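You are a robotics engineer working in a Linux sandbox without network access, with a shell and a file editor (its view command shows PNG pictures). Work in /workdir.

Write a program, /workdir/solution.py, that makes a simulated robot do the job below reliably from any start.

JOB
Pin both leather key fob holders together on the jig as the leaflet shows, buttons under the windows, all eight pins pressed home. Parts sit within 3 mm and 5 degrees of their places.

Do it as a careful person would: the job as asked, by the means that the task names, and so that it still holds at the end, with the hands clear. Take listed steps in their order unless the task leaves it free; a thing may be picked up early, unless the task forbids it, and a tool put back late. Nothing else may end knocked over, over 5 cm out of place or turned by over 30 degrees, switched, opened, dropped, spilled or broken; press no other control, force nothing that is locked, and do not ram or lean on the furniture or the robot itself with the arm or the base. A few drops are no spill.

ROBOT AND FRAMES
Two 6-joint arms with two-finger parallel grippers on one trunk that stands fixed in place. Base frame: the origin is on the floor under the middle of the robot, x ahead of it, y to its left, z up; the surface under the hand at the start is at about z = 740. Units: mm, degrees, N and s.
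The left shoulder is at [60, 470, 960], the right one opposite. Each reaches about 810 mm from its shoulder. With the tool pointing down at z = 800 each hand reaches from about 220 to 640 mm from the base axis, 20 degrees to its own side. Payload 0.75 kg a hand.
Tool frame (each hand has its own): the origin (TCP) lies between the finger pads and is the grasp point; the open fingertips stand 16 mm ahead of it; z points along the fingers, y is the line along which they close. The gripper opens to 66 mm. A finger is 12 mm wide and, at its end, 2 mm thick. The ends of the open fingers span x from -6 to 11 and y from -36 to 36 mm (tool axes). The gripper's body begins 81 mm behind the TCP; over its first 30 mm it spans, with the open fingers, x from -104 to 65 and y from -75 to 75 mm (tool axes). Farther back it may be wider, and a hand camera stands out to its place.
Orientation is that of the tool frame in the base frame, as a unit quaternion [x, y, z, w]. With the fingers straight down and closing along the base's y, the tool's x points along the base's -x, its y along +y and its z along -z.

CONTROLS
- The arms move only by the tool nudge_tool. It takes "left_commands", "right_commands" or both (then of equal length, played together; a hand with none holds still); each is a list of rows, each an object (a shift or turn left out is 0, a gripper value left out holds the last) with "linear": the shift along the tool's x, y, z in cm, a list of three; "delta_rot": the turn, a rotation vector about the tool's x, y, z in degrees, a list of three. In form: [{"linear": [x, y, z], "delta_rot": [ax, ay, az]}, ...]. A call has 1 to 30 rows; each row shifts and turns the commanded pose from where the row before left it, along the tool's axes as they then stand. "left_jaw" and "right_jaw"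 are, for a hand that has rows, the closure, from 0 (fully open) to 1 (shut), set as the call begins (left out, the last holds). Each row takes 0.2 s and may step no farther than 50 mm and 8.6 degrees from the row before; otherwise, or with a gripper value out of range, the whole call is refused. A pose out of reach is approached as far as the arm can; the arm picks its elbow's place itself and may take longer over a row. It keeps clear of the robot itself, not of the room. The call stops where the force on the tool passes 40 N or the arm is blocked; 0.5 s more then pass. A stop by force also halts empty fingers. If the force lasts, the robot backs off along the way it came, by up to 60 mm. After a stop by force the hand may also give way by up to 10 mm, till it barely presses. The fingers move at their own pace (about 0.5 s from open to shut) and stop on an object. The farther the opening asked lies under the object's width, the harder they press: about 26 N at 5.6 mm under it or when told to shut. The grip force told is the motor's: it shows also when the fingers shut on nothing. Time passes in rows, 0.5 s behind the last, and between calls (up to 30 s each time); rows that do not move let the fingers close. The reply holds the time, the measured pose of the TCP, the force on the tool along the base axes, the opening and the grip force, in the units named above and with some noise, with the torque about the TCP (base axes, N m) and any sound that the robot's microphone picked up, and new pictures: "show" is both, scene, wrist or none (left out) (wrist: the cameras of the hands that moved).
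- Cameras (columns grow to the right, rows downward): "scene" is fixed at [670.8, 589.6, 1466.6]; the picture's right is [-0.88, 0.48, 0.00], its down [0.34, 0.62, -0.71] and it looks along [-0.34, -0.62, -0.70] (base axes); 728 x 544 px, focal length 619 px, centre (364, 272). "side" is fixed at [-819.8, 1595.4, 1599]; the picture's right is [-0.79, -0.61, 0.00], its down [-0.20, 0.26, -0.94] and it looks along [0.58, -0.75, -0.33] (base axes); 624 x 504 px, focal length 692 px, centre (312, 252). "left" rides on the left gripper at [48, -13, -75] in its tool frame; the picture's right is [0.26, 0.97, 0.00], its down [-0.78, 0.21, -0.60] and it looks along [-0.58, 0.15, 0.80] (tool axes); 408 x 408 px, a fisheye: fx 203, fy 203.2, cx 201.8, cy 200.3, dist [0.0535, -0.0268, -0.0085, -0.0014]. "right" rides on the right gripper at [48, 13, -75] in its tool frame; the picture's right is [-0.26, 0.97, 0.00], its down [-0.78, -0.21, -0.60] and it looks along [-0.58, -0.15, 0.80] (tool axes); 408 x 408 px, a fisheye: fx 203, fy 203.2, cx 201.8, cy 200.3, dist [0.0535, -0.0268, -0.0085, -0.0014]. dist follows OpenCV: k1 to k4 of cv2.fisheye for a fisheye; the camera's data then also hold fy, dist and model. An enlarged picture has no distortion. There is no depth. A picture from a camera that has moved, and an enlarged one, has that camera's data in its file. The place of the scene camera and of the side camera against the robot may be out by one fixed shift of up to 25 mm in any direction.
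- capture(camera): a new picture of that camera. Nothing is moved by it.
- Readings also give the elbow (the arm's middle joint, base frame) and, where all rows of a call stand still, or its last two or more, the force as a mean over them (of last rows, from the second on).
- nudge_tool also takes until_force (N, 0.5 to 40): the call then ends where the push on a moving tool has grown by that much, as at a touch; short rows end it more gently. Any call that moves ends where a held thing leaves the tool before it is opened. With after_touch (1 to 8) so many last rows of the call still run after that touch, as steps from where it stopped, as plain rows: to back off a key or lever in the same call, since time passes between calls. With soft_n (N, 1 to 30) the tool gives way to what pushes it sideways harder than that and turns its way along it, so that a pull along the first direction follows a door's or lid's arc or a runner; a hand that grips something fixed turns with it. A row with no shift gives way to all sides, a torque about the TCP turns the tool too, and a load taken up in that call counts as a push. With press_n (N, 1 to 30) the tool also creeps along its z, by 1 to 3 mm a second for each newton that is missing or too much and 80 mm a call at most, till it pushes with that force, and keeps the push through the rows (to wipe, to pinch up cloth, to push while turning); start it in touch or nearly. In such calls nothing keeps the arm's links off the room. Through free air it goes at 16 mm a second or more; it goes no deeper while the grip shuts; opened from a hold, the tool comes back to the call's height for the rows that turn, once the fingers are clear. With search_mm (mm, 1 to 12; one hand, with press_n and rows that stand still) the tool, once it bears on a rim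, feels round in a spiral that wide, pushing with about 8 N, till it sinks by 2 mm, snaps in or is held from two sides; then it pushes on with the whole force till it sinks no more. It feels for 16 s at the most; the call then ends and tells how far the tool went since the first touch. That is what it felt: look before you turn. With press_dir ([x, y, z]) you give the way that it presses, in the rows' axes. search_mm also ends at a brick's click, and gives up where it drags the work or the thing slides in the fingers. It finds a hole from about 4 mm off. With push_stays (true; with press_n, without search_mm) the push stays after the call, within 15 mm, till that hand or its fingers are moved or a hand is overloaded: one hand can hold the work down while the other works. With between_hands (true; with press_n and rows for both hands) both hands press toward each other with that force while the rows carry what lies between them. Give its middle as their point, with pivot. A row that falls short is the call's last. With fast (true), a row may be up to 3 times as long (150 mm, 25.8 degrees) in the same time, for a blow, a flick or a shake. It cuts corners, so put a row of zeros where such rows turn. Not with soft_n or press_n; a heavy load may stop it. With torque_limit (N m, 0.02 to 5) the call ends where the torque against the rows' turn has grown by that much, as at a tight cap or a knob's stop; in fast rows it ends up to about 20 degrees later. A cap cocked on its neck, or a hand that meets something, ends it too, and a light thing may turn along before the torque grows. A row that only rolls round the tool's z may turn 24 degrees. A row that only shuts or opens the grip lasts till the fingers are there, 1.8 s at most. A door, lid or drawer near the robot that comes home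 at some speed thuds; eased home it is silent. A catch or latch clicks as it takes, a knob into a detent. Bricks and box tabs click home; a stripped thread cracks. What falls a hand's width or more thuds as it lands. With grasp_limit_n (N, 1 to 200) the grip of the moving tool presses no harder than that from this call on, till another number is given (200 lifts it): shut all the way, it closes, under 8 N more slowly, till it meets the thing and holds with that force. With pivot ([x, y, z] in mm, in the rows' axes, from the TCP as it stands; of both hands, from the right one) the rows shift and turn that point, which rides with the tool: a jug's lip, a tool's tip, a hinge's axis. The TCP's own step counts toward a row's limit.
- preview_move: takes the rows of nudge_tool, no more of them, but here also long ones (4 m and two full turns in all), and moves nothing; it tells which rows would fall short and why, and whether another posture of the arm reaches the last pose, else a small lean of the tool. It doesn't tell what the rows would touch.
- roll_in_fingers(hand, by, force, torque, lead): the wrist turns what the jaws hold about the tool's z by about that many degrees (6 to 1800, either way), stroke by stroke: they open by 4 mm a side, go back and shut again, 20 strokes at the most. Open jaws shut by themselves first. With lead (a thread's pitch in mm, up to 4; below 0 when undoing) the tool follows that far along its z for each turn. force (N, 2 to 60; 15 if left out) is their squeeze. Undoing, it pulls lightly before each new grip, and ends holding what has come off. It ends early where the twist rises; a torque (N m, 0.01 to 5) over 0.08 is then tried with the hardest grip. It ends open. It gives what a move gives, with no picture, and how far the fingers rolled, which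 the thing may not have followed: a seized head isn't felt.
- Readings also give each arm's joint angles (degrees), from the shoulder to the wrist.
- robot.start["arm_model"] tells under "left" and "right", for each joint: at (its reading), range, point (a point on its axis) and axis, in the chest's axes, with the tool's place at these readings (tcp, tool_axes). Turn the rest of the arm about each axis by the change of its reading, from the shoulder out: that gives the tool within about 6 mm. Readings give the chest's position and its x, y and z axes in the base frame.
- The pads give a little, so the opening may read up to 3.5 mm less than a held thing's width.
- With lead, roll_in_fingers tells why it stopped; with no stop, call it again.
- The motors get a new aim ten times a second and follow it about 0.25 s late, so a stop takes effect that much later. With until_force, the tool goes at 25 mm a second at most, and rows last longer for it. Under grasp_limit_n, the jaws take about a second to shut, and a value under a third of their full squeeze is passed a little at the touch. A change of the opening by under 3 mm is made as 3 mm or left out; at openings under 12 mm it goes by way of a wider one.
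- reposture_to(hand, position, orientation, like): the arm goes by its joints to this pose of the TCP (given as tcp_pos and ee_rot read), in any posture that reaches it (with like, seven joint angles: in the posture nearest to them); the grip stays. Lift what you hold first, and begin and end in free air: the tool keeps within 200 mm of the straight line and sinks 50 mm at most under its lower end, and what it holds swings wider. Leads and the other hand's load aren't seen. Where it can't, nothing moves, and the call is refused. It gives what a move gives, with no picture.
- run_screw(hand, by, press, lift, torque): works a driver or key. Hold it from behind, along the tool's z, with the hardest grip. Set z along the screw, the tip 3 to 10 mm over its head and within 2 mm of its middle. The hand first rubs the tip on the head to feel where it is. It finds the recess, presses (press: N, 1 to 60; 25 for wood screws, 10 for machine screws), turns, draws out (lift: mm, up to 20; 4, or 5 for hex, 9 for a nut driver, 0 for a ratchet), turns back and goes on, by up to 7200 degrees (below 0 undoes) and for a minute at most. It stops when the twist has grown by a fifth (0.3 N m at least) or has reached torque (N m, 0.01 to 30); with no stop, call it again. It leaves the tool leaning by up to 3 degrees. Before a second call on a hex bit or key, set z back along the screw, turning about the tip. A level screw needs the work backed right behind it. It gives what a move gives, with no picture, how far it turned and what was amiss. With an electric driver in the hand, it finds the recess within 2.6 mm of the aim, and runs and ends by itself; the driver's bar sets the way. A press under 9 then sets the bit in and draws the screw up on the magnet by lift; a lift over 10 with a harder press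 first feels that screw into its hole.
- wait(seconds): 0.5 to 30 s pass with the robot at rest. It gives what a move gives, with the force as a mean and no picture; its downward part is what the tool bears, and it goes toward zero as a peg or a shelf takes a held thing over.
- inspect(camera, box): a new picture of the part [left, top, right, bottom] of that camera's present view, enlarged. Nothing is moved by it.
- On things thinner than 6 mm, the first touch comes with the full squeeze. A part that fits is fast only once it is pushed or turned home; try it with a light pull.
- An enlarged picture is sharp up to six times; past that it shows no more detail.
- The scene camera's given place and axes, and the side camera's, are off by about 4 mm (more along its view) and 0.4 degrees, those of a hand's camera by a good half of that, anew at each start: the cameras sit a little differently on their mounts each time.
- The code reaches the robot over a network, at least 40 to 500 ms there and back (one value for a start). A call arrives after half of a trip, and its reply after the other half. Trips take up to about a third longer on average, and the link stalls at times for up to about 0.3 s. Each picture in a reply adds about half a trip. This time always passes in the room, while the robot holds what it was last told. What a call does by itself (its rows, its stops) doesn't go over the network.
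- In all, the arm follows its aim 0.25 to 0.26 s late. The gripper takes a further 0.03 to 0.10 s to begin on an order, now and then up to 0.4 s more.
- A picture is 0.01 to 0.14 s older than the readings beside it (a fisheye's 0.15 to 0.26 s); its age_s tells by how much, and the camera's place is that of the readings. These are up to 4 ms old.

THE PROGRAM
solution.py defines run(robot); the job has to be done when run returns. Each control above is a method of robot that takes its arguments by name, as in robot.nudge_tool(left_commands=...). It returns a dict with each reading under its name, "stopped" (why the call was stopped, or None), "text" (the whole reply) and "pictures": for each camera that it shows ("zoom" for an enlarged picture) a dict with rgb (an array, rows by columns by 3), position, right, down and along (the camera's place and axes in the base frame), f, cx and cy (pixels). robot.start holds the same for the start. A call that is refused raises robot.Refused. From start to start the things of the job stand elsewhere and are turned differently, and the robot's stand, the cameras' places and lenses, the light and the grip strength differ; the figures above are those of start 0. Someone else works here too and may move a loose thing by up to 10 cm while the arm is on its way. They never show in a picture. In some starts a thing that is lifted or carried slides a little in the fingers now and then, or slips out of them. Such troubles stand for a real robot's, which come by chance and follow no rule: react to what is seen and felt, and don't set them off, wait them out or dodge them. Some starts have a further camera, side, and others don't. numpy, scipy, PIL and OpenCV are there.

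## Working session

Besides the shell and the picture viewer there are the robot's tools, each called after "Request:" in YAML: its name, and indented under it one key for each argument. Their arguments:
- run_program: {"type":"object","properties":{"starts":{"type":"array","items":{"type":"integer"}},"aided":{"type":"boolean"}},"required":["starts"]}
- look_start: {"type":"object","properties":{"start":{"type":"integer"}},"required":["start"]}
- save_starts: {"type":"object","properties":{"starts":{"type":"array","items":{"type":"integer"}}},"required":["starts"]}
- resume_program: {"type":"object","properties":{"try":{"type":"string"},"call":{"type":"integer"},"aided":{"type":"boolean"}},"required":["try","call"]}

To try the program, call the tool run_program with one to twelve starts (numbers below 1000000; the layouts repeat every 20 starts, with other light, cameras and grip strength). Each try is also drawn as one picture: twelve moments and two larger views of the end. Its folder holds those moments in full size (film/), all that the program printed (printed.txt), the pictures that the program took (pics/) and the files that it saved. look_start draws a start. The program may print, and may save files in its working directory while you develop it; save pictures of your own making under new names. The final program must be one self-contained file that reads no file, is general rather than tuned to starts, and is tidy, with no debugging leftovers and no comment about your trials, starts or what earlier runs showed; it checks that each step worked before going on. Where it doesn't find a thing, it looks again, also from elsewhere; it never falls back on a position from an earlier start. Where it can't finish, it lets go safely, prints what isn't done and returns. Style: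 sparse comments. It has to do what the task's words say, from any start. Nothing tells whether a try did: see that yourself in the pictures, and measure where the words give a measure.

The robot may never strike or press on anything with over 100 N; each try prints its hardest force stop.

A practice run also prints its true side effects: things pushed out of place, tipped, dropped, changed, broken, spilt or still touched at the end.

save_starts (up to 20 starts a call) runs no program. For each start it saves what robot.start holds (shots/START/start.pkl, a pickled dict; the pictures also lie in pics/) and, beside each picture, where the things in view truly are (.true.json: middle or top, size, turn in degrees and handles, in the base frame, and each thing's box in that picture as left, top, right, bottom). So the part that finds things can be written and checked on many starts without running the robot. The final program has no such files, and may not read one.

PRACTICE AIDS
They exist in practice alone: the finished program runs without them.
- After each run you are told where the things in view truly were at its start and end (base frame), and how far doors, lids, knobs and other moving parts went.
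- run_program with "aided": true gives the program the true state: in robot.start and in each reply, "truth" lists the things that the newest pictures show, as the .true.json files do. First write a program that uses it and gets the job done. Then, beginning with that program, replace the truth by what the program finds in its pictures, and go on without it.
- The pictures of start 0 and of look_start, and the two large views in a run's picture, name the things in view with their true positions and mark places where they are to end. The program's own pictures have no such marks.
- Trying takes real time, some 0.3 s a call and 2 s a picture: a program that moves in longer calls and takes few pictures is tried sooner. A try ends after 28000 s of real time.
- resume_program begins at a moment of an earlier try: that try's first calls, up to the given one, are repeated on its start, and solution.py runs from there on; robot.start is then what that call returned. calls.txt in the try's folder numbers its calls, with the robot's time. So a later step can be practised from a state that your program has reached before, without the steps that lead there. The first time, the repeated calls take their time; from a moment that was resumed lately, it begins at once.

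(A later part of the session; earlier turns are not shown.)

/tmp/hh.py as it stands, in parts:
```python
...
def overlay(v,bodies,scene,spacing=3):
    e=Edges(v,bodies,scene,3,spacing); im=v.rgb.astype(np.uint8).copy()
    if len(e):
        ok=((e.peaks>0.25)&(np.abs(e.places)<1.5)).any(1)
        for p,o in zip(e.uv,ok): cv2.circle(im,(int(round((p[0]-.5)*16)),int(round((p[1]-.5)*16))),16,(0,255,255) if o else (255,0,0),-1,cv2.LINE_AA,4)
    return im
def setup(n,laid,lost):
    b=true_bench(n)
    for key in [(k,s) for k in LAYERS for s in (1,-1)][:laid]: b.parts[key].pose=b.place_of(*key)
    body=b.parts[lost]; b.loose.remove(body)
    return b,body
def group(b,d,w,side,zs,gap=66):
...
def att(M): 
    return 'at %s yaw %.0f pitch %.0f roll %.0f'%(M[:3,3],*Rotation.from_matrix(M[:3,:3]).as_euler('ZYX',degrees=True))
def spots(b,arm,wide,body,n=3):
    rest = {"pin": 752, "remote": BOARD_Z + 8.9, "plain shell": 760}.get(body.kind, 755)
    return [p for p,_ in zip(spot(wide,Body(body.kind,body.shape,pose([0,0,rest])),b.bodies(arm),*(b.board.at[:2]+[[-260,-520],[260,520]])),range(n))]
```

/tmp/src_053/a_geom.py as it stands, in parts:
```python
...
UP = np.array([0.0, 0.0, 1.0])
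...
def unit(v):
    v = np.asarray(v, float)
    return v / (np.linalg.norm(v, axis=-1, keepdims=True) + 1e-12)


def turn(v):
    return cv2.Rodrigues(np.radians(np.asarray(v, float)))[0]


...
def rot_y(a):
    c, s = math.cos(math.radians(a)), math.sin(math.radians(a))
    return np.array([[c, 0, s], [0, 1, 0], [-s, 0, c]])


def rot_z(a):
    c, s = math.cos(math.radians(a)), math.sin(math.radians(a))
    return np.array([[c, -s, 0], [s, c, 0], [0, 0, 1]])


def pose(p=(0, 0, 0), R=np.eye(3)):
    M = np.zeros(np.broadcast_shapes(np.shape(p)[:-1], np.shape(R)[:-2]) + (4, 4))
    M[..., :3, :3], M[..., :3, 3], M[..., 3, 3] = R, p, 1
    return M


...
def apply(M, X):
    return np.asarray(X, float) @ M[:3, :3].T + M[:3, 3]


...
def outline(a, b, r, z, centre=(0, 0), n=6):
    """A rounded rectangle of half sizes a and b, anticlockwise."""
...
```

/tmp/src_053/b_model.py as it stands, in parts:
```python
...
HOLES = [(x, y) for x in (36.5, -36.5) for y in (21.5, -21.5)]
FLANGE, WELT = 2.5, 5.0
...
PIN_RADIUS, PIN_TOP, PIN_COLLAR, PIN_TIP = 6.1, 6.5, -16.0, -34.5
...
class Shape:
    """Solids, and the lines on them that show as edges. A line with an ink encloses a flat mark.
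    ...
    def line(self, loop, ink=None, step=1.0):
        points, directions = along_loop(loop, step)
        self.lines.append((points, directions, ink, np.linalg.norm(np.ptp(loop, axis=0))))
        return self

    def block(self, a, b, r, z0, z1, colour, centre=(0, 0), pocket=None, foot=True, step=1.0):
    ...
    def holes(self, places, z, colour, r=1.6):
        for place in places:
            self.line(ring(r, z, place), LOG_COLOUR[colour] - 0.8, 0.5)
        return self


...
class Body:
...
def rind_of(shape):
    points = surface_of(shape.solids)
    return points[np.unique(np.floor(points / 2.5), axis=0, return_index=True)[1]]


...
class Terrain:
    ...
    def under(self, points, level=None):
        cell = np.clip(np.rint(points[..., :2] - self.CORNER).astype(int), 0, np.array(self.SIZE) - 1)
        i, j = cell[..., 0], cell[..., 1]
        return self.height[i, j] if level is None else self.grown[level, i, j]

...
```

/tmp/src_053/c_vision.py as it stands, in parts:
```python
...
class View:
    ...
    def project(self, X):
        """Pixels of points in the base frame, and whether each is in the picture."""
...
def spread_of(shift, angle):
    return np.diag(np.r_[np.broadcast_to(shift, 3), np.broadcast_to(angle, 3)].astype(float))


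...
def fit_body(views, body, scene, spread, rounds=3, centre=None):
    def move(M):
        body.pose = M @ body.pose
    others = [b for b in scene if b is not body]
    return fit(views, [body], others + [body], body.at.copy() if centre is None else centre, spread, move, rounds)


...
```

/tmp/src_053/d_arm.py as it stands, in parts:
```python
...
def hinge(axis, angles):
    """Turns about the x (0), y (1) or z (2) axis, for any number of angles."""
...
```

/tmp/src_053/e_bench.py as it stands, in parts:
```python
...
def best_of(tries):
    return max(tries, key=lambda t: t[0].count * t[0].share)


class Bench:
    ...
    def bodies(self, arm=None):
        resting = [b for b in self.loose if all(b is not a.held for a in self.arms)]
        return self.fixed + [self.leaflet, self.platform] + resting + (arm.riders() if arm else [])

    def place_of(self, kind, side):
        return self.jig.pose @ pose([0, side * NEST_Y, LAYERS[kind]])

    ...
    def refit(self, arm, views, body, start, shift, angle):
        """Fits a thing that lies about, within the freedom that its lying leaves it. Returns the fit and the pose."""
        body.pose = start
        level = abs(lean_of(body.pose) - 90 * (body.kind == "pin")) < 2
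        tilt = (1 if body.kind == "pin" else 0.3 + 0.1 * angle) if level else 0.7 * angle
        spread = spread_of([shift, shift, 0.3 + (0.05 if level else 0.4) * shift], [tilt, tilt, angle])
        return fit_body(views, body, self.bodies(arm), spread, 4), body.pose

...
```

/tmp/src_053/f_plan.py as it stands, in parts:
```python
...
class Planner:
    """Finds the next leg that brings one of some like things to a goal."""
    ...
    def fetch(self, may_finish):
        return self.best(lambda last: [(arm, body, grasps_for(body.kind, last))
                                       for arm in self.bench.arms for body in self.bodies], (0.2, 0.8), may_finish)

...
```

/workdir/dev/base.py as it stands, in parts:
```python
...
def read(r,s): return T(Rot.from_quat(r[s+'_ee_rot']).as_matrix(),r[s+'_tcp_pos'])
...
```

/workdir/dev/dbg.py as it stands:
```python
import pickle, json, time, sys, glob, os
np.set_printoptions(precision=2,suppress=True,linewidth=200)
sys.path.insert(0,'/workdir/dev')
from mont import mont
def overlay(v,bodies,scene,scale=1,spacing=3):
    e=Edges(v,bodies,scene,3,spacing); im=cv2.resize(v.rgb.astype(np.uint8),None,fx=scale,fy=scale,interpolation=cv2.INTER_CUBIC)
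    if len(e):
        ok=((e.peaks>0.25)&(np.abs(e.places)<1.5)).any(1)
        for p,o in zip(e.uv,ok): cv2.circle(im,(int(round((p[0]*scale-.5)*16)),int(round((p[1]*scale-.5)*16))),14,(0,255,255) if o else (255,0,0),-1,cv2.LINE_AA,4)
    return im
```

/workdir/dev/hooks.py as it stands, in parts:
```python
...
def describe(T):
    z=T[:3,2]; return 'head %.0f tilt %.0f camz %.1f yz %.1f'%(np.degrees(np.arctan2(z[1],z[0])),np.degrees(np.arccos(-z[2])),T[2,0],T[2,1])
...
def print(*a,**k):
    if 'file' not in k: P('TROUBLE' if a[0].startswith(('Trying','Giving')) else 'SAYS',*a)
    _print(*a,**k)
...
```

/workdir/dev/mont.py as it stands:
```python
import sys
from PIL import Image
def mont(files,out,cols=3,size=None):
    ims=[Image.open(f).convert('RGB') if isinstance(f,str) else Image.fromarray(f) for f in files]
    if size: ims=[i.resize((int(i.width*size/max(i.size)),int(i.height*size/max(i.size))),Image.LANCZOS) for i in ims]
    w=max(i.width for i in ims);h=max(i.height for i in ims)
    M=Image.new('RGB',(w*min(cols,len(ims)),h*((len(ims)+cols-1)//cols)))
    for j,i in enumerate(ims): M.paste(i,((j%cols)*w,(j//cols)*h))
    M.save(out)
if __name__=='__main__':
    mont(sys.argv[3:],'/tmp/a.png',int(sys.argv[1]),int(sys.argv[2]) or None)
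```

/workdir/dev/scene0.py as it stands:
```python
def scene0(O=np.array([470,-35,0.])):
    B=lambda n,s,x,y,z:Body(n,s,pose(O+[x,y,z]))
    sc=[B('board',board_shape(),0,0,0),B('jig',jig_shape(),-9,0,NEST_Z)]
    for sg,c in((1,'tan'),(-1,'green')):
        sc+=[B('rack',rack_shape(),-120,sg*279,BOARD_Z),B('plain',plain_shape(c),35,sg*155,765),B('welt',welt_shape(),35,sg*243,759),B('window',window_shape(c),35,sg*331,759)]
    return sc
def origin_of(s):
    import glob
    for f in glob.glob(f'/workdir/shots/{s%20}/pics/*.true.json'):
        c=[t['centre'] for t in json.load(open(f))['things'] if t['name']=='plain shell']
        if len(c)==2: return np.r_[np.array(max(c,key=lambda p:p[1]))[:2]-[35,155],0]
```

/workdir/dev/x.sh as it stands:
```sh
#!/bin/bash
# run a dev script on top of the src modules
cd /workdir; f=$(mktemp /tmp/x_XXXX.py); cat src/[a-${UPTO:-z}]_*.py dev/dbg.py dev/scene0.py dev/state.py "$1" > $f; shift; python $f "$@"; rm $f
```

View /tmp/a.png

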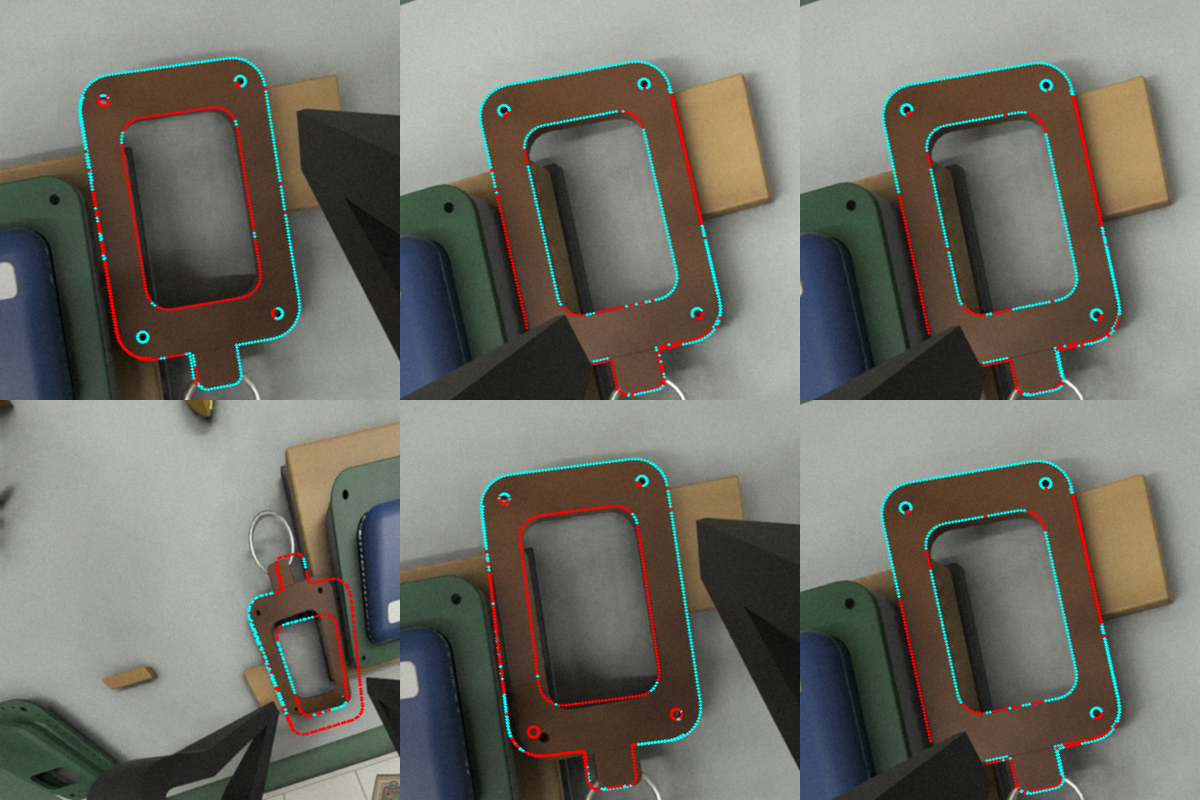

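```bash
cd /workdir; cat > /tmp/g2.py <<'X'
def guesses2(self, body, place, view):
    terrain, eye, rind = self.terrain(body), view.pose[:3, 3], rind_of(body.shape)
    ray, turns = unit(place[:3, 3] - eye), [place[:3, :3], rot_z(180) @ place[:3, :3]]
    near = apply(place, np.vstack([rind, rind * [-1, -1, -1]]) * 1.2)
    floor = terrain.under(near)
    if np.ptp(floor) > 3:
        uphill = unit(np.r_[(floor - floor.mean()) @ near[:, :2], 0])
        for R in turns[:2]:
            edges = [side for side in (*R.T[:2], *-R.T[:2]) if -0.2 < side @ uphill < 0.98]
            for side in [-R[:, 2]] if body.kind == "pin" else [uphill] + edges:
                turns += [turn(angle * unit(np.cross(side, UP))) @ R for angle in (14, 30, 48, 66)]
    poses = []
    for R in turns + [rot_y(180)] * (body.kind == "pin"):
        base = np.array([-PIN_RADIUS * UP]) if body.kind == "pin" and abs(R[2, 2]) < 0.1 else rind @ R.T
        for dx, dy in ((0, 0), (-6, -6), (-6, 6), (6, -6), (6, 6)):
            at = place[:3, 3]
            for _ in range(2):
                z = (terrain.under(base + at + [dx, dy, 0]) - base[:, 2]).max()
                at = eye + ray * (z - eye[2]) / ray[2]
            if all(M[1] is not R or abs(M[0][2] - z) > 4 for M in poses):
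                poses.append((at, R))
    return [pose(at, R) for at, R in poses]
def sag(b,body,M):
    pts=apply(M,rind_of(body.shape)); return (pts[:,2]-b.terrain(body).under(pts)).min()
def trial(b,d,body,side,groups,near=None):
    for w,zs in groups:
        arm,ok,wide,zooms=group(b,d,w,side,zs)
        for p in spots(b,arm,wide,body,3):
            uv,seen=zooms[0].project(p[None,:3,3])
            if np.abs(uv[0]/zooms[0].size-0.5).max()>0.25: continue
            G=guesses2(b,body,p,wide); t=time.time(); T=[b.refit(arm,zooms,body,M,3,9) for M in G]
            print(w,ok,'spot',att(p),len(G),'%.1fs'%(time.time()-t))
            top=sorted(T,key=lambda t:-t[0].count*t[0].share)[:4]; P=[]
            for r,M in top:
                s='    %.2f/%d %s'%(r.share,r.count,att(M))
                for k in range(3):
                    r,M=b.refit(arm,zooms,body,M,3,9); s+=' > %.2f/%d'%(r.share,r.count); P.append((r,M))
                print(s,att(M),'gap %.1f'%sag(b,body,M))
            body.pose=best_of(T+P)[1]; ims.append(overlay(zooms[0],[body],b.bodies(arm)+[body]))
            break
ims=[]
X
cat /tmp/hh.py /tmp/g2.py > /tmp/t43.py; cat >> /tmp/t43.py <<'X'
d='runs/053_start86'; b,body=setup(86,5,('welt',-1))
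trial(b,d,body,'right',((325,[326]),(330,[331]),(350,[351]),(392,[393])))
d='runs/053_start81'; b,body=setup(81,2,('remote',1))
trial(b,d,body,'left',((197,[198]),(206,[207]),(211,[212]),(217,[218]),(237,[238]),(246,[247]),(1011,[1012]),(1017,[1018])))
mont(ims,'/tmp/a.png',4,400)
X
dev/x.sh /tmp/t43.py
```

```text
325 True spot at [ 492. -150.  755.] yaw 0 pitch 0 roll 0 52 3.0s
    0.53/229 at [ 489.7 -150.3  765.4] yaw 1 pitch -1 roll 14 > 0.50/215 > 0.49/214 > 0.50/216 at [ 489.8 -150.2  765.3] yaw 1 pitch -0 roll 13 gap -0.6
    0.52/227 at [ 489.8 -150.2  765.5] yaw 1 pitch -0 roll 13 > 0.49/214 > 0.50/216 > 0.49/214 at [ 489.8 -150.2  765.2] yaw 1 pitch -0 roll 13 gap -0.6
    0.50/216 at [ 489.8 -150.2  765.3] yaw 1 pitch -0 roll 13 > 0.50/216 > 0.49/214 > 0.49/214 at [ 489.8 -150.2  765.2] yaw 1 pitch -0 roll 13 gap -0.6
    0.44/190 at [ 489.7 -150.3  765.5] yaw -179 pitch 0 roll -14 > 0.41/177 > 0.41/176 > 0.41/176 at [ 489.8 -150.2  765.3] yaw -179 pitch 0 roll -13 gap -0.4
330 True spot at [ 495.  -148.5  755. ] yaw 0 pitch 0 roll 0 43 2.2s
    0.64/273 at [ 489.8 -151.   766.5] yaw 1 pitch 1 roll 14 > 0.64/273 > 0.64/273 > 0.64/273 at [ 489.8 -151.   766.4] yaw 1 pitch 1 roll 14 gap 0.1
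    0.62/263 at [ 489.8 -151.   766.4] yaw 1 pitch 1 roll 14 > 0.64/272 > 0.64/273 > 0.64/272 at [ 489.8 -151.   766.4] yaw 1 pitch 1 roll 14 gap 0.1
    0.61/260 at [ 489.7 -151.3  767.3] yaw 1 pitch 2 roll 13 > 0.62/264 > 0.64/273 > 0.64/273 at [ 489.8 -151.   766.4] yaw 1 pitch 1 roll 14 gap 0.1
    0.56/236 at [ 489.8 -151.   766.4] yaw -179 pitch -1 roll -13 > 0.56/236 > 0.56/235 > 0.56/235 at [ 489.8 -151.   766.5] yaw -179 pitch -1 roll -13 gap 0.2
350 True spot at [ 495.  -148.5  755. ] yaw 0 pitch 0 roll 0 42 2.3s
    0.66/282 at [ 489.9 -151.   766.4] yaw 1 pitch 1 roll 14 > 0.66/281 > 0.65/279 > 0.65/279 at [ 489.9 -150.9  766.2] yaw 1 pitch 1 roll 14 gap 0.0
    0.65/279 at [ 489.9 -150.9  766.2] yaw 1 pitch 1 roll 14 > 0.65/278 > 0.65/278 > 0.65/278 at [ 489.9 -150.9  766.2] yaw 1 pitch 1 roll 14 gap 0.0
    0.63/268 at [ 489.7 -151.2  767.2] yaw 1 pitch 2 roll 13 > 0.66/283 > 0.65/280 > 0.65/279 at [ 489.9 -150.9  766.2] yaw 1 pitch 1 roll 14 gap 0.0
    0.59/252 at [ 490.  -150.9  766.2] yaw -179 pitch -1 roll -14 > 0.59/252 > 0.58/251 > 0.59/251 at [ 489.9 -150.9  766.3] yaw -179 pitch -1 roll -13 gap 0.0
392 True spot at [ 492. -150.  755.] yaw 0 pitch 0 roll 0 50 2.9s
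    0.54/234 at [ 489.7 -150.3  765.3] yaw 1 pitch -1 roll 14 > 0.54/233 > 0.54/233 > 0.54/233 at [ 489.7 -150.3  765.3] yaw 1 pitch -1 roll 14 gap -0.4
    0.54/234 at [ 489.7 -150.3  765.5] yaw 1 pitch -0 roll 14 > 0.54/234 > 0.54/233 > 0.54/233 at [ 489.7 -150.3  765.3] yaw 1 pitch -1 roll 14 gap -0.4
    0.44/204 at [ 490.5 -149.5  767.6] yaw -1 pitch 7 roll 8 > 0.44/202 > 0.44/200 > 0.44/203 at [ 490.5 -149.5  767.5] yaw -1 pitch 7 roll 8 gap -13.5
    0.44/190 at [ 489.7 -150.3  765.6] yaw -179 pitch 0 roll -14 > 0.43/188 > 0.44/189 > 0.44/189 at [ 489.7 -150.3  765.4] yaw -179 pitch 1 roll -14 gap -0.0
197 True spot at [409.5  87.  760.9] yaw 45 pitch 0 roll 0 45 2.0s
    0.88/253 at [408.4  89.2 767.2] yaw 45 pitch -0 roll -47 > 0.88/252 > 0.87/250 > 0.87/250 at [408.4  89.2 767.3] yaw 45 pitch -0 roll -47 gap -0.9
    0.87/249 at [408.4  89.1 767.5] yaw 45 pitch -0 roll -47 > 0.87/250 > 0.87/250 > 0.87/251 at [408.4  89.2 767.3] yaw 45 pitch -0 roll -47 gap -0.9
    0.86/248 at [408.4  89.1 767.7] yaw 45 pitch -0 roll -47 > 0.86/248 > 0.87/250 > 0.87/251 at [408.4  89.2 767.3] yaw 45 pitch -0 roll -47 gap -0.9
    0.86/248 at [408.4  89.2 767.3] yaw 45 pitch -0 roll -47 > 0.87/251 > 0.87/250 > 0.88/252 at [408.4  89.2 767.3] yaw 45 pitch -0 roll -47 gap -0.9
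206 True spot at [409.5  87.  760.9] yaw 45 pitch 0 roll 0 37 1.7s
    0.94/273 at [408.5  88.8 767.6] yaw 45 pitch -0 roll -48 > 0.93/272 > 0.93/272 > 0.93/272 at [408.5  88.8 767.5] yaw 45 pitch -0 roll -48 gap -0.5
    0.94/273 at [408.5  88.8 767.6] yaw 45 pitch -0 roll -48 > 0.93/272 > 0.93/272 > 0.93/272 at [408.5  88.8 767.5] yaw 45 pitch -0 roll -48 gap -0.5
    0.93/272 at [408.5  88.7 767.4] yaw 45 pitch -0 roll -48 > 0.93/272 > 0.93/272 > 0.93/272 at [408.5  88.8 767.5] yaw 45 pitch -0 roll -48 gap -0.5
    0.93/272 at [408.5  88.8 767.5] yaw 45 pitch -0 roll -48 > 0.93/272 > 0.93/272 > 0.93/272 at [408.5  88.8 767.5] yaw 45 pitch -0 roll -48 gap -0.5
211 True spot at [408.   85.5 760.9] yaw 45 pitch 0 roll 0 42 1.7s
    0.76/187 at [408.1  89.3 767.5] yaw 44 pitch -0 roll -46 > 0.74/183 > 0.73/180 > 0.73/180 at [407.9  89.3 767.1] yaw 44 pitch -0 roll -46 gap -1.2
    0.75/186 at [408.   89.3 767.4] yaw 44 pitch -0 roll -46 > 0.73/181 > 0.73/181 > 0.72/179 at [407.9  89.3 767.1] yaw 44 pitch -0 roll -46 gap -1.2
    0.67/167 at [409.   89.3 769. ] yaw 44 pitch -1 roll -46 > 0.77/192 > 0.73/181 > 0.73/180 at [407.9  89.3 767.1] yaw 44 pitch -0 roll -46 gap -1.2
    0.66/102 at [408.5  90.  774.9] yaw 44 pitch -1 roll -67 > 0.66/102 > 0.66/102 > 0.65/100 at [408.3  90.  774.7] yaw 44 pitch -1 roll -66 gap 5.0
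217 True spot at [411.   87.  760.9] yaw 45 pitch 0 roll 0 36 1.6s
    0.93/269 at [408.6  88.7 767.3] yaw 45 pitch -0 roll -48 > 0.93/268 > 0.93/268 > 0.93/268 at [408.5  88.7 767.4] yaw 45 pitch -0 roll -48 gap -0.7
    0.93/269 at [408.5  88.7 767.5] yaw 45 pitch -0 roll -48 > 0.93/268 > 0.93/268 > 0.93/268 at [408.5  88.7 767.4] yaw 45 pitch -0 roll -48 gap -0.7
    0.93/268 at [408.5  88.7 767.4] yaw 45 pitch -0 roll -48 > 0.93/268 > 0.93/268 > 0.93/268 at [408.5  88.7 767.4] yaw 45 pitch -0 roll -48 gap -0.7
    0.92/267 at [408.5  88.7 767.5] yaw 45 pitch -0 roll -48 > 0.93/268 > 0.93/268 > 0.93/268 at [408.5  88.7 767.4] yaw 45 pitch -0 roll -48 gap -0.7
246 True spot at [411.   84.  760.9] yaw 30 pitch 0 roll 0 51 2.2s
    0.85/225 at [408.3  89.5 767.6] yaw 45 pitch -0 roll -46 > 0.85/225 > 0.85/225 > 0.85/225 at [408.1  89.5 767.3] yaw 45 pitch -0 roll -46 gap -0.6
    0.72/194 at [408.   89.6 766.7] yaw 45 pitch -0 roll -46 > 0.85/225 > 0.85/225 > 0.85/224 at [408.1  89.5 767.2] yaw 45 pitch -0 roll -46 gap -0.6
    0.72/118 at [406.4  91.1 769.4] yaw 45 pitch 1 roll -64 > 0.70/116 > 0.70/116 > 0.70/116 at [406.4  91.1 769.2] yaw 45 pitch 1 roll -64 gap -0.2
    0.55/145 at [408.3  89.5 767.8] yaw -136 pitch 0 roll 47 > 0.72/118 > 0.72/117 > 0.72/117 at [406.   91.6 767.3] yaw -135 pitch -1 roll 63 gap -2.1
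1011 True spot at [399.   76.5 760.9] yaw 105 pitch 0 roll 0 43 1.6s
    0.12/32 at [398.4  92.2 772.6] yaw 111 pitch -0 roll -0 > 0.12/32 > 0.12/32 > 0.12/31 at [398.3  92.2 772.6] yaw 111 pitch -0 roll -0 gap -2.6
    0.12/32 at [398.7  96.5 777.7] yaw 111 pitch -0 roll -0 > 0.12/32 > 0.12/31 > 0.12/31 at [398.6  96.5 777.6] yaw 111 pitch -1 roll -0 gap 16.5
    0.13/29 at [398.6  82.2 766.3] yaw -71 pitch 6 roll 19 > 0.14/31 > 0.15/34 > 0.14/32 at [398.6  84.4 767.1] yaw -70 pitch 5 roll 11 gap -15.1
    0.17/22 at [393.6  80.3 769.8] yaw -70 pitch 2 roll 63 > 0.17/22 > 0.17/22 > 0.17/22 at [393.3  80.6 770. ] yaw -70 pitch 3 roll 64 gap -18.0
1017 True spot at [411.   88.5 760.9] yaw 45 pitch 0 roll 0 42 1.8s
    0.96/279 at [408.5  89.1 767.6] yaw 45 pitch -0 roll -47 > 0.95/277 > 0.95/278 > 0.95/278 at [408.5  89.1 767.4] yaw 45 pitch -0 roll -47 gap -0.8
    0.96/278 at [408.5  89.1 767.2] yaw 45 pitch -0 roll -47 > 0.96/279 > 0.95/278 > 0.95/278 at [408.5  89.1 767.4] yaw 45 pitch -0 roll -47 gap -0.8
    0.95/277 at [408.5  89.1 767.4] yaw 45 pitch -0 roll -47 > 0.95/278 > 0.95/278 > 0.95/278 at [408.5  89.1 767.4] yaw 45 pitch -0 roll -47 gap -0.8
    0.95/277 at [408.5  89.1 767.5] yaw 45 pitch -0 roll -47 > 0.95/277 > 0.95/278 > 0.95/278 at [408.5  89.1 767.4] yaw 45 pitch -0 roll -47 gap -0.8
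```

View /tmp/a.png

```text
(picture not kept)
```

```bash
cd /workdir; cmp solution.py /tmp/solution_053.py && echo same; for k in "welt" "plain shell" "window shell" "remote"; do echo "== $k"; for d in runs/052_*; do awk -v k="$k" '/PICK/{on=index($0,k)>0} on&&/ spy /{match($0,/\[\x27.*\x27\]/); printf "%s ", substr($0,RSTART,RLENGTH)}' $d/dbg.txt; done | cut -c1-900; echo; done; grep -h "RESULT brown" runs/052_*/dbg.txt | awk '{print $(NF-1)}' | tr '\n' ' '
```

```text
same
== welt
['0.77/405'] ['0.79/415'] ['0.75/384'] ['0.77/299'] ['0.69/376'] ['0.68/378'] ['0.82/442'] ['0.80/419'] ['0.80/420'] ['0.79/431'] ['0.77/349'] ['0.79/356'] ['0.82/445'] ['0.82/444'] ['0.78/416'] ['0.77/425'] ['0.84/453'] ['0.84/456'] ['0.80/435'] ['0.78/430'] ['0.83/443'] ['0.83/444'] ['0.79/431'] ['0.78/425'] ['0.84/453'] ['0.84/461'] ['0.86/492'] ['0.85/490'] ['0.85/464'] ['0.81/443'] ['0.79/427'] ['0.80/443'] ['0.82/363'] ['0.84/353'] ['0.88/473'] ['0.89/494'] ['0.75/416'] ['0.79/431'] ['0.78/411'] ['0.80/438'] ['0.83/444'] ['0.80/437'] ['0.81/460'] ['0.79/458'] ['0.84/456'] ['0.83/444'] ['0.74/393'] ['0.78/432'] ['0.84/447'] ['0.78/430'] ['0.80/435'] ['0.77/421'] ['0.81/438'] ['0.84/440'] ['0.74/424'] ['0.80/470'] ['0.76/405'] ['0.79/436'] 

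== plain shell
['0.94/570'] ['0.93/506'] ['0.83/514'] ['0.80/472'] ['0.95/571'] ['0.92/528'] ['0.84/520'] ['0.85/487'] ['0.93/554'] ['0.93/548'] ['0.86/532'] ['0.87/497'] ['0.93/574'] ['0.92/527'] ['0.86/527'] ['0.85/487'] ['0.92/572'] ['0.92/526'] ['0.86/524'] ['0.87/497'] ['0.95/551'] ['0.95/557'] ['0.82/506'] ['0.86/494'] ['0.92/547'] ['0.92/543'] ['0.85/498'] ['0.86/503'] ['0.94/578'] ['0.93/531'] ['0.83/516'] ['0.86/490'] ['0.95/551'] ['0.96/551'] ['0.69/430'] ['0.87/493'] ['0.93/546'] ['0.91/535'] ['0.84/512'] ['0.84/487'] ['0.94/568'] ['0.92/518'] ['0.80/484'] ['0.87/496'] ['0.95/555'] ['0.97/556'] ['0.85/501'] ['0.86/502'] 

== window shell
['0.95/425'] ['0.94/410'] ['0.79/383'] ['0.73/355'] ['0.88/429'] ['0.87/389'] ['0.96/460'] ['0.88/359'] ['0.91/373'] ['0.89/434'] ['0.87/405'] ['0.94/406'] ['0.94/382'] ['0.92/457'] ['0.85/385'] ['0.96/422'] ['0.94/407'] ['0.90/439'] ['0.89/411'] ['0.98/440'] ['0.88/362'] ['0.90/436'] ['0.88/392'] ['0.92/212'] ['0.92/224'] ['0.87/413'] ['0.89/412'] ['0.85/236'] ['0.92/198'] ['0.88/438'] ['0.82/406'] ['0.83/399'] ['0.86/396'] ['0.96/451'] ['0.96/435'] ['0.88/451'] ['0.89/412'] ['0.91/202'] ['0.91/220'] ['0.90/435'] ['0.89/408'] ['0.95/425'] ['0.93/413'] ['0.83/413'] ['0.83/368'] ['0.94/421'] ['0.95/420'] ['0.88/434'] ['0.89/405'] ['0.92/240'] ['0.91/202'] ['0.85/382'] ['0.83/333'] 

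== remote
['0.99/361'] ['0.99/366'] ['0.99/365'] ['0.99/372'] ['1.00/361'] ['1.00/369'] ['0.99/365'] ['1.00/377'] ['0.96/329'] ['0.94/338'] ['1.00/369'] ['1.00/378'] ['1.00/368'] ['1.00/378'] ['1.00/371'] ['1.00/378'] ['1.00/374'] ['1.00/380'] ['1.00/371'] ['1.00/377'] ['1.00/367'] ['1.00/376'] ['0.82/268'] ['0.82/268'] ['0.99/370'] ['0.99/381'] ['1.00/369'] ['1.00/377'] ['0.99/367'] ['0.99/374'] ['1.00/366'] ['1.00/376'] ['0.99/372'] ['1.00/384'] ['1.00/371'] ['1.00/381'] ['0.99/371'] ['1.00/382'] ['1.00/368'] ['1.00/375'] ['0.99/363'] ['0.99/367'] ['0.99/364'] ['1.00/376'] ['1.00/373'] ['0.99/382'] ['0.86/218'] ['0.79/236'] ['1.00/369'] ['0.99/376'] 

0.83/428 0.69/273 0.77/393 0.83/411 0.86/379 0.74/335 0.78/390 0.84/427 0.83/419 0.95/477 0.72/360 0.79/408 0.79/378 0.82/427 0.76/391 0.80/398 0.86/486 0.93/474 0.80/394 0.83/444 0.83/426 0.86/420 0.82/385 0.87/436 0.84/432 0.89/478 0.75/359 
```

```bash
cd /workdir; d=runs/052_start65; grep -n -A8 "PICK.*welt" $d/dbg.txt | grep -o "o[0-9]*_spy.jpg" | head -4; python dev/mont.py 2 700 $(grep -A8 "PICK.*welt" $d/dbg.txt | grep -o "o[0-9]*_spy.jpg" | head -2 | sed "s|^|$d/|") $(grep "RESULT brown" $d/dbg.txt | grep -o "o[0-9]*_result.jpg" | head -2 | sed "s|^|$d/|")
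```

```text
o045_spy.jpg
o046_spy.jpg
o050_spy.jpg
o051_spy.jpg
```

View /tmp/a.png

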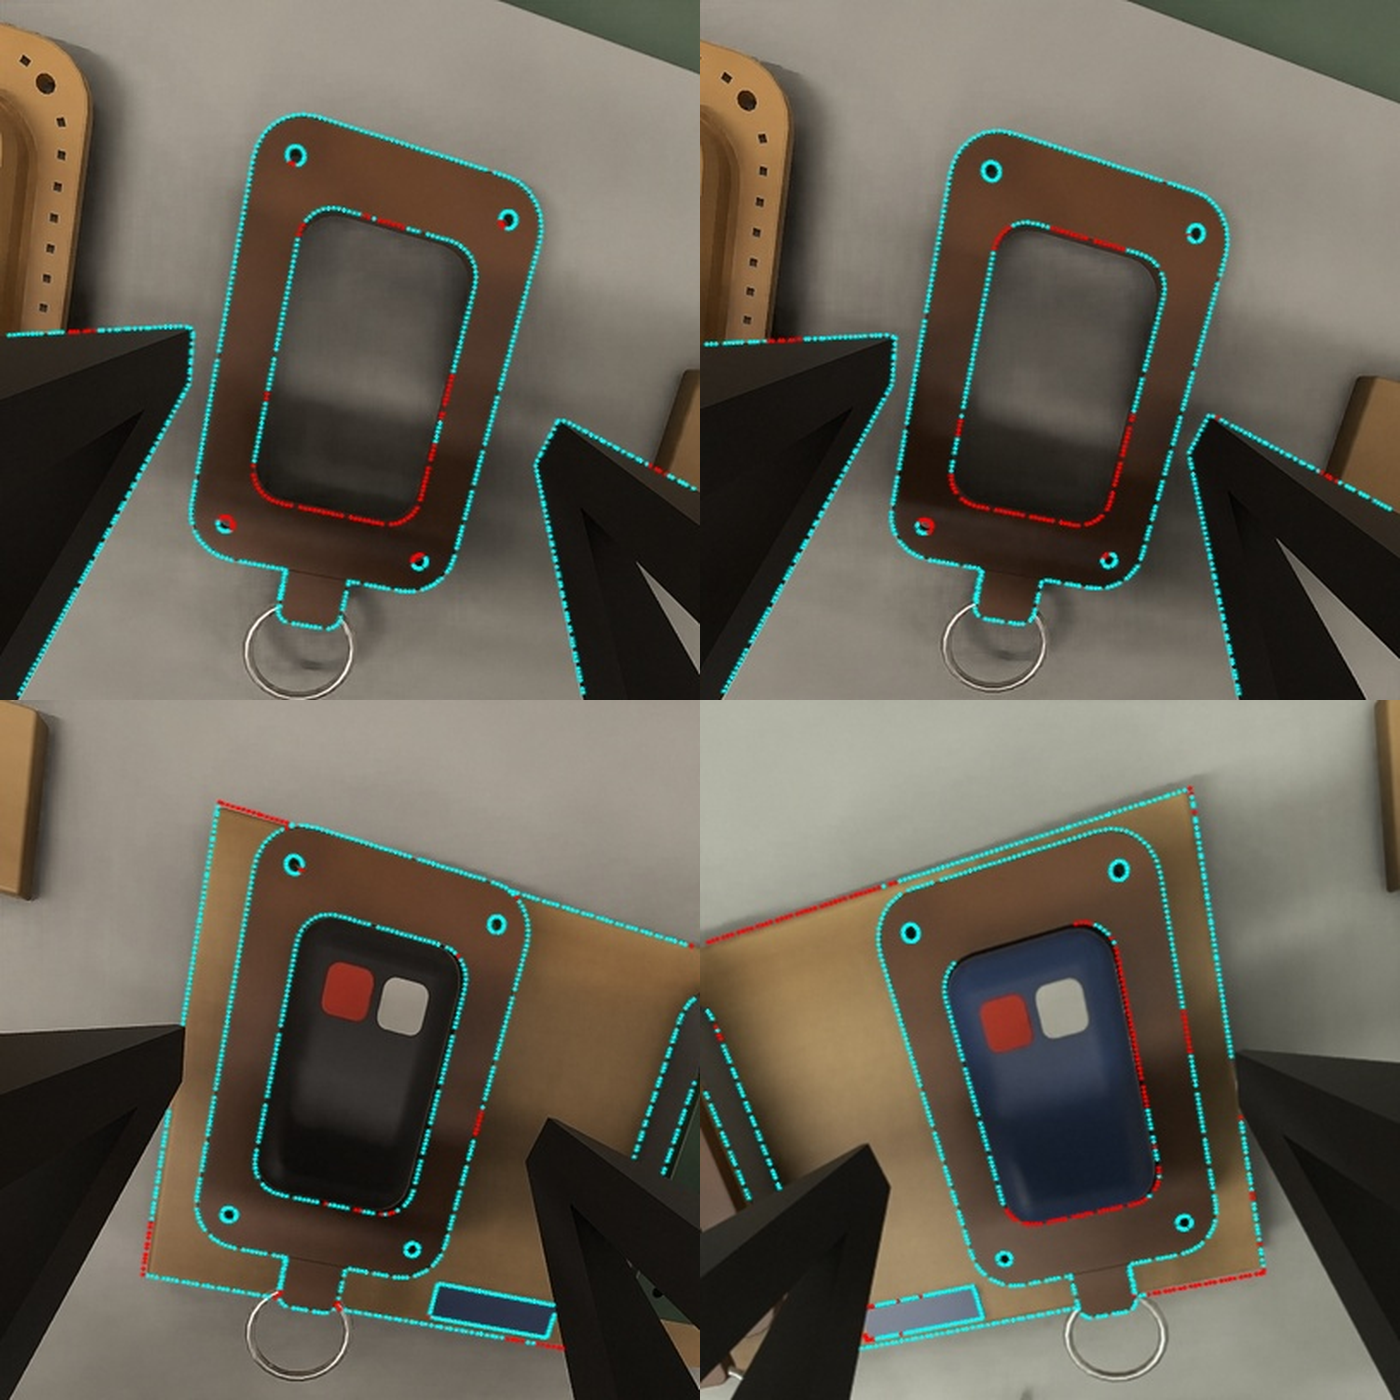

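```bash
cd /workdir; cat /tmp/hh.py > /tmp/t44.py; cat >> /tmp/t44.py <<'X'
def wshape(a,b_,r,A=44,B=29,R=10):
    s = Shape().block(A, B, R, 0, WELT, "brown", pocket=(a, b_, r, -1))
    s.block(8, 7, 3, 0, WELT, "brown", (-48, 0)).holes(HOLES, WELT, "brown")
    return s
d='runs/053_start86'; b,body=setup(86,5,('welt',-1))
tilted=pose([489.8,-150.6,766],rot_z(1)@hinge(0,13.5)); rest=pose([505,-278,759])
cases=[]
for w,zs,M,gap in ((325,[326],tilted,66),(330,[331],tilted,66),(350,[351],tilted,66),(392,[393],tilted,66),(305,[306],rest,66),(311,[312],rest,66)):
    arm,ok,wide,zooms=group(b,d,w,'right',zs,gap); sc=[copy.copy(x) for x in b.bodies(arm)]
    body.pose=M; fit_body(zooms,body,sc,spread_of([4,4,2],[3,3,6]),4); cases.append((zooms,sc,body.pose))
def score(sh):
    out=[]
    for zooms,sc,M in cases:
        x=Body('welt',sh,M); r=fit_body(zooms,x,sc,spread_of([1,1,1],[2,2,2]),3); out.append(r.share)
    return np.array(out)
np.set_printoptions(precision=2)
for a,b_ in ((29.7,18.2),(29.5,18),(29.3,17.8),(29.5,17.8),(29.3,18),(29.1,17.6),(29.9,18.4)):
    for r in (7,):
        s=score(wshape(a,b_,r)); print(a,b_,r,s,s.mean().round(3))
for r in (5,6,8): s=score(wshape(29.4,17.9,r)); print('r',r,s,s.mean().round(3))
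for A,B,R in ((44.2,29.2,10),(43.8,28.8,10),(44,29,9),(44,29,11)): s=score(wshape(29.4,17.9,7,A,B,R)); print('outer',A,B,R,s,s.mean().round(3))
X
dev/x.sh /tmp/t44.py
```

```text
29.7 18.2 7 [0.49 0.62 0.65 0.48 0.82 0.83] 0.65
29.5 18 7 [0.5  0.62 0.65 0.49 0.83 0.83] 0.654
29.3 17.8 7 [0.5  0.5  0.5  0.49 0.72 0.73] 0.573
29.5 17.8 7 [0.51 0.56 0.56 0.5  0.72 0.73] 0.595
29.3 18 7 [0.51 0.57 0.58 0.49 0.82 0.82] 0.634
29.1 17.6 7 [0.5  0.4  0.43 0.49 0.63 0.62] 0.511
29.9 18.4 7 [0.5  0.63 0.66 0.49 0.82 0.83] 0.655
r 5 [0.49 0.57 0.59 0.48 0.76 0.8 ] 0.616
r 6 [0.5  0.58 0.61 0.49 0.78 0.82] 0.629
r 8 [0.51 0.52 0.53 0.48 0.76 0.77] 0.596
outer 44.2 29.2 10 [0.51 0.51 0.51 0.5  0.68 0.69] 0.569
outer 43.8 28.8 10 [0.51 0.63 0.62 0.47 0.83 0.84] 0.649
outer 44 29 9 [0.49 0.52 0.52 0.47 0.76 0.79] 0.593
outer 44 29 11 [0.5  0.61 0.6  0.5  0.8  0.82] 0.637
```

```bash
cd /workdir; python - <<'X'
s=open('/tmp/t44.py').read()
i=s.index('for a,b_ in ((29.7')
s=s[:i]+'''
def run_(sh):
    for zooms,sc,M in cases:
        x=Body('welt',sh,M); r=fit_body(zooms,x,sc,spread_of([1,1,1],[2,2,2]),3); print('  %.2f/%d'%(r.share,r.count),att(x.pose))
run_(wshape(29.7,18.2,7)); print(); run_(wshape(29.7,18.2,7).line(outline(29.7,18.2,7,0)))
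'''
open('/tmp/t45.py','w').write(s)
X
dev/x.sh /tmp/t45.py
```

```text
  0.49/214 at [ 489.77 -150.23  765.24] yaw 1 pitch -0 roll 13
  0.62/266 at [ 489.82 -150.97  766.39] yaw 1 pitch 1 roll 14
  0.65/278 at [ 489.93 -150.89  766.23] yaw 1 pitch 1 roll 14
  0.48/210 at [ 489.71 -150.17  765.43] yaw 1 pitch -0 roll 13
  0.82/271 at [ 504.99 -278.13  758.79] yaw -0 pitch -0 roll 0
  0.83/257 at [ 505.05 -278.    758.89] yaw -0 pitch -0 roll -0

  0.52/266 at [ 489.78 -150.27  765.22] yaw 1 pitch -0 roll 13
  0.66/341 at [ 489.89 -150.91  766.35] yaw 1 pitch 1 roll 14
  0.67/350 at [ 489.96 -150.86  766.21] yaw 1 pitch 1 roll 14
  0.52/269 at [ 489.73 -150.2   765.41] yaw 1 pitch -0 roll 13
  0.79/340 at [ 505.   -278.15  758.81] yaw -0 pitch -0 roll 0
  0.78/317 at [ 505.07 -278.02  758.91] yaw -0 pitch -0 roll 0
```

```bash
cd /workdir; cat /tmp/hh.py > /tmp/t46.py; cat >> /tmp/t46.py <<'X'
d='runs/053_start86'; b,body=setup(86,5,('welt',-1)); ims=[]
true=pose([489.8,-150.6,766],rot_z(1)@hinge(0,13.5))
for w,zs,gap in ((346,[347],66),(355,[356],66),(371,[372],66),(386,[387],66),(403,[404],22)):
    arm,ok,wide,zooms=group(b,d,w,'right',zs,gap); T=arm.pose
    print(w,ok,'tcp',T[:3,3],describe(T),'cam',wide.pose[:3,3],'zoom f',zooms[0].focal,zooms[0].size, 'read',wide.read[:3,3])
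    r,M=b.refit(arm,[wide]+zooms,body,true,3,4); print('   from true %.2f/%d'%(r.share,r.count),att(M))
    ims+=[overlay(wide,b.fixed+[body],b.bodies(arm)+[body]),overlay(zooms[0],[body],b.bodies(arm)+[body])]
mont(ims[:2]+ims[2:4]+ims[8:],'/tmp/a.png',3,560)
for R in (np.eye(3),rot_z(180)):
    body.pose=true@pose(R=R); b.loose.append(body)
    L=Planner(b,[body],b.place_of('welt',-1)).fetch(True); T=L.source@L.grasp.tools
    print(L.arm.side,L.cost,L.last,T[:3,3],describe(T),L.grasp.opening); b.loose.remove(body)
X
dev/x.sh /tmp/t46.py
```

```text
346 True tcp [ 473.  -138.4  872.5] head    3 tilt  35 camz 0.6 cam [ 469.4 -150.8  959.4] zoom f [618.4 618.4] [408 408] read [ 474.  -150.1  956.4]
   from true 0.49/276 at [ 489.8 -150.1  765.3] yaw 1 pitch -0 roll 13
355 True tcp [ 514.5 -154.2  817.1] head  116 tilt  14 camz 0.1 cam [ 476.5 -159.3  896.1] zoom f [153.6 153.6] [408 408] read [ 477.7 -164.5  892.3]
   from true 0.40/144 at [ 489.3 -150.7  766.4] yaw 0 pitch -1 roll 13
371 True tcp [ 513.4 -154.   815.1] head  118 tilt  15 camz 0.1 cam [ 475.9 -159.4  894.4] zoom f [152.9 152.9] [408 408] read [ 476.9 -164.6  890.6]
   from true 0.41/150 at [ 489.4 -150.6  766.4] yaw 0 pitch -1 roll 13
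386 True tcp [ 513.4 -153.8  815.8] head  117 tilt  15 camz 0.1 cam [ 475.7 -159.7  895. ] zoom f [154. 154.] [408 408] read [ 477.  -164.8  891.3]
   from true 0.41/150 at [ 489.3 -150.6  766.3] yaw 0 pitch -1 roll 13
403 True tcp [ 530.  -164.6  803. ] head   93 tilt  43 camz 0.7 cam [ 545.4 -180.8  888. ] zoom f [395.6 395.6] [408 408] read [ 542.1 -178.6  885.9]
   from true 0.54/227 at [ 490.  -150.5  766.2] yaw 1 pitch -0 roll 14
right 20.067895311841788 False [ 526.9 -162.5  779.4] head   91 tilt  39 camz 0.6 25.0
right 20.070000000000274 False [ 453.2 -163.8  779.4] head   91 tilt  38 camz 0.6 25.0
```

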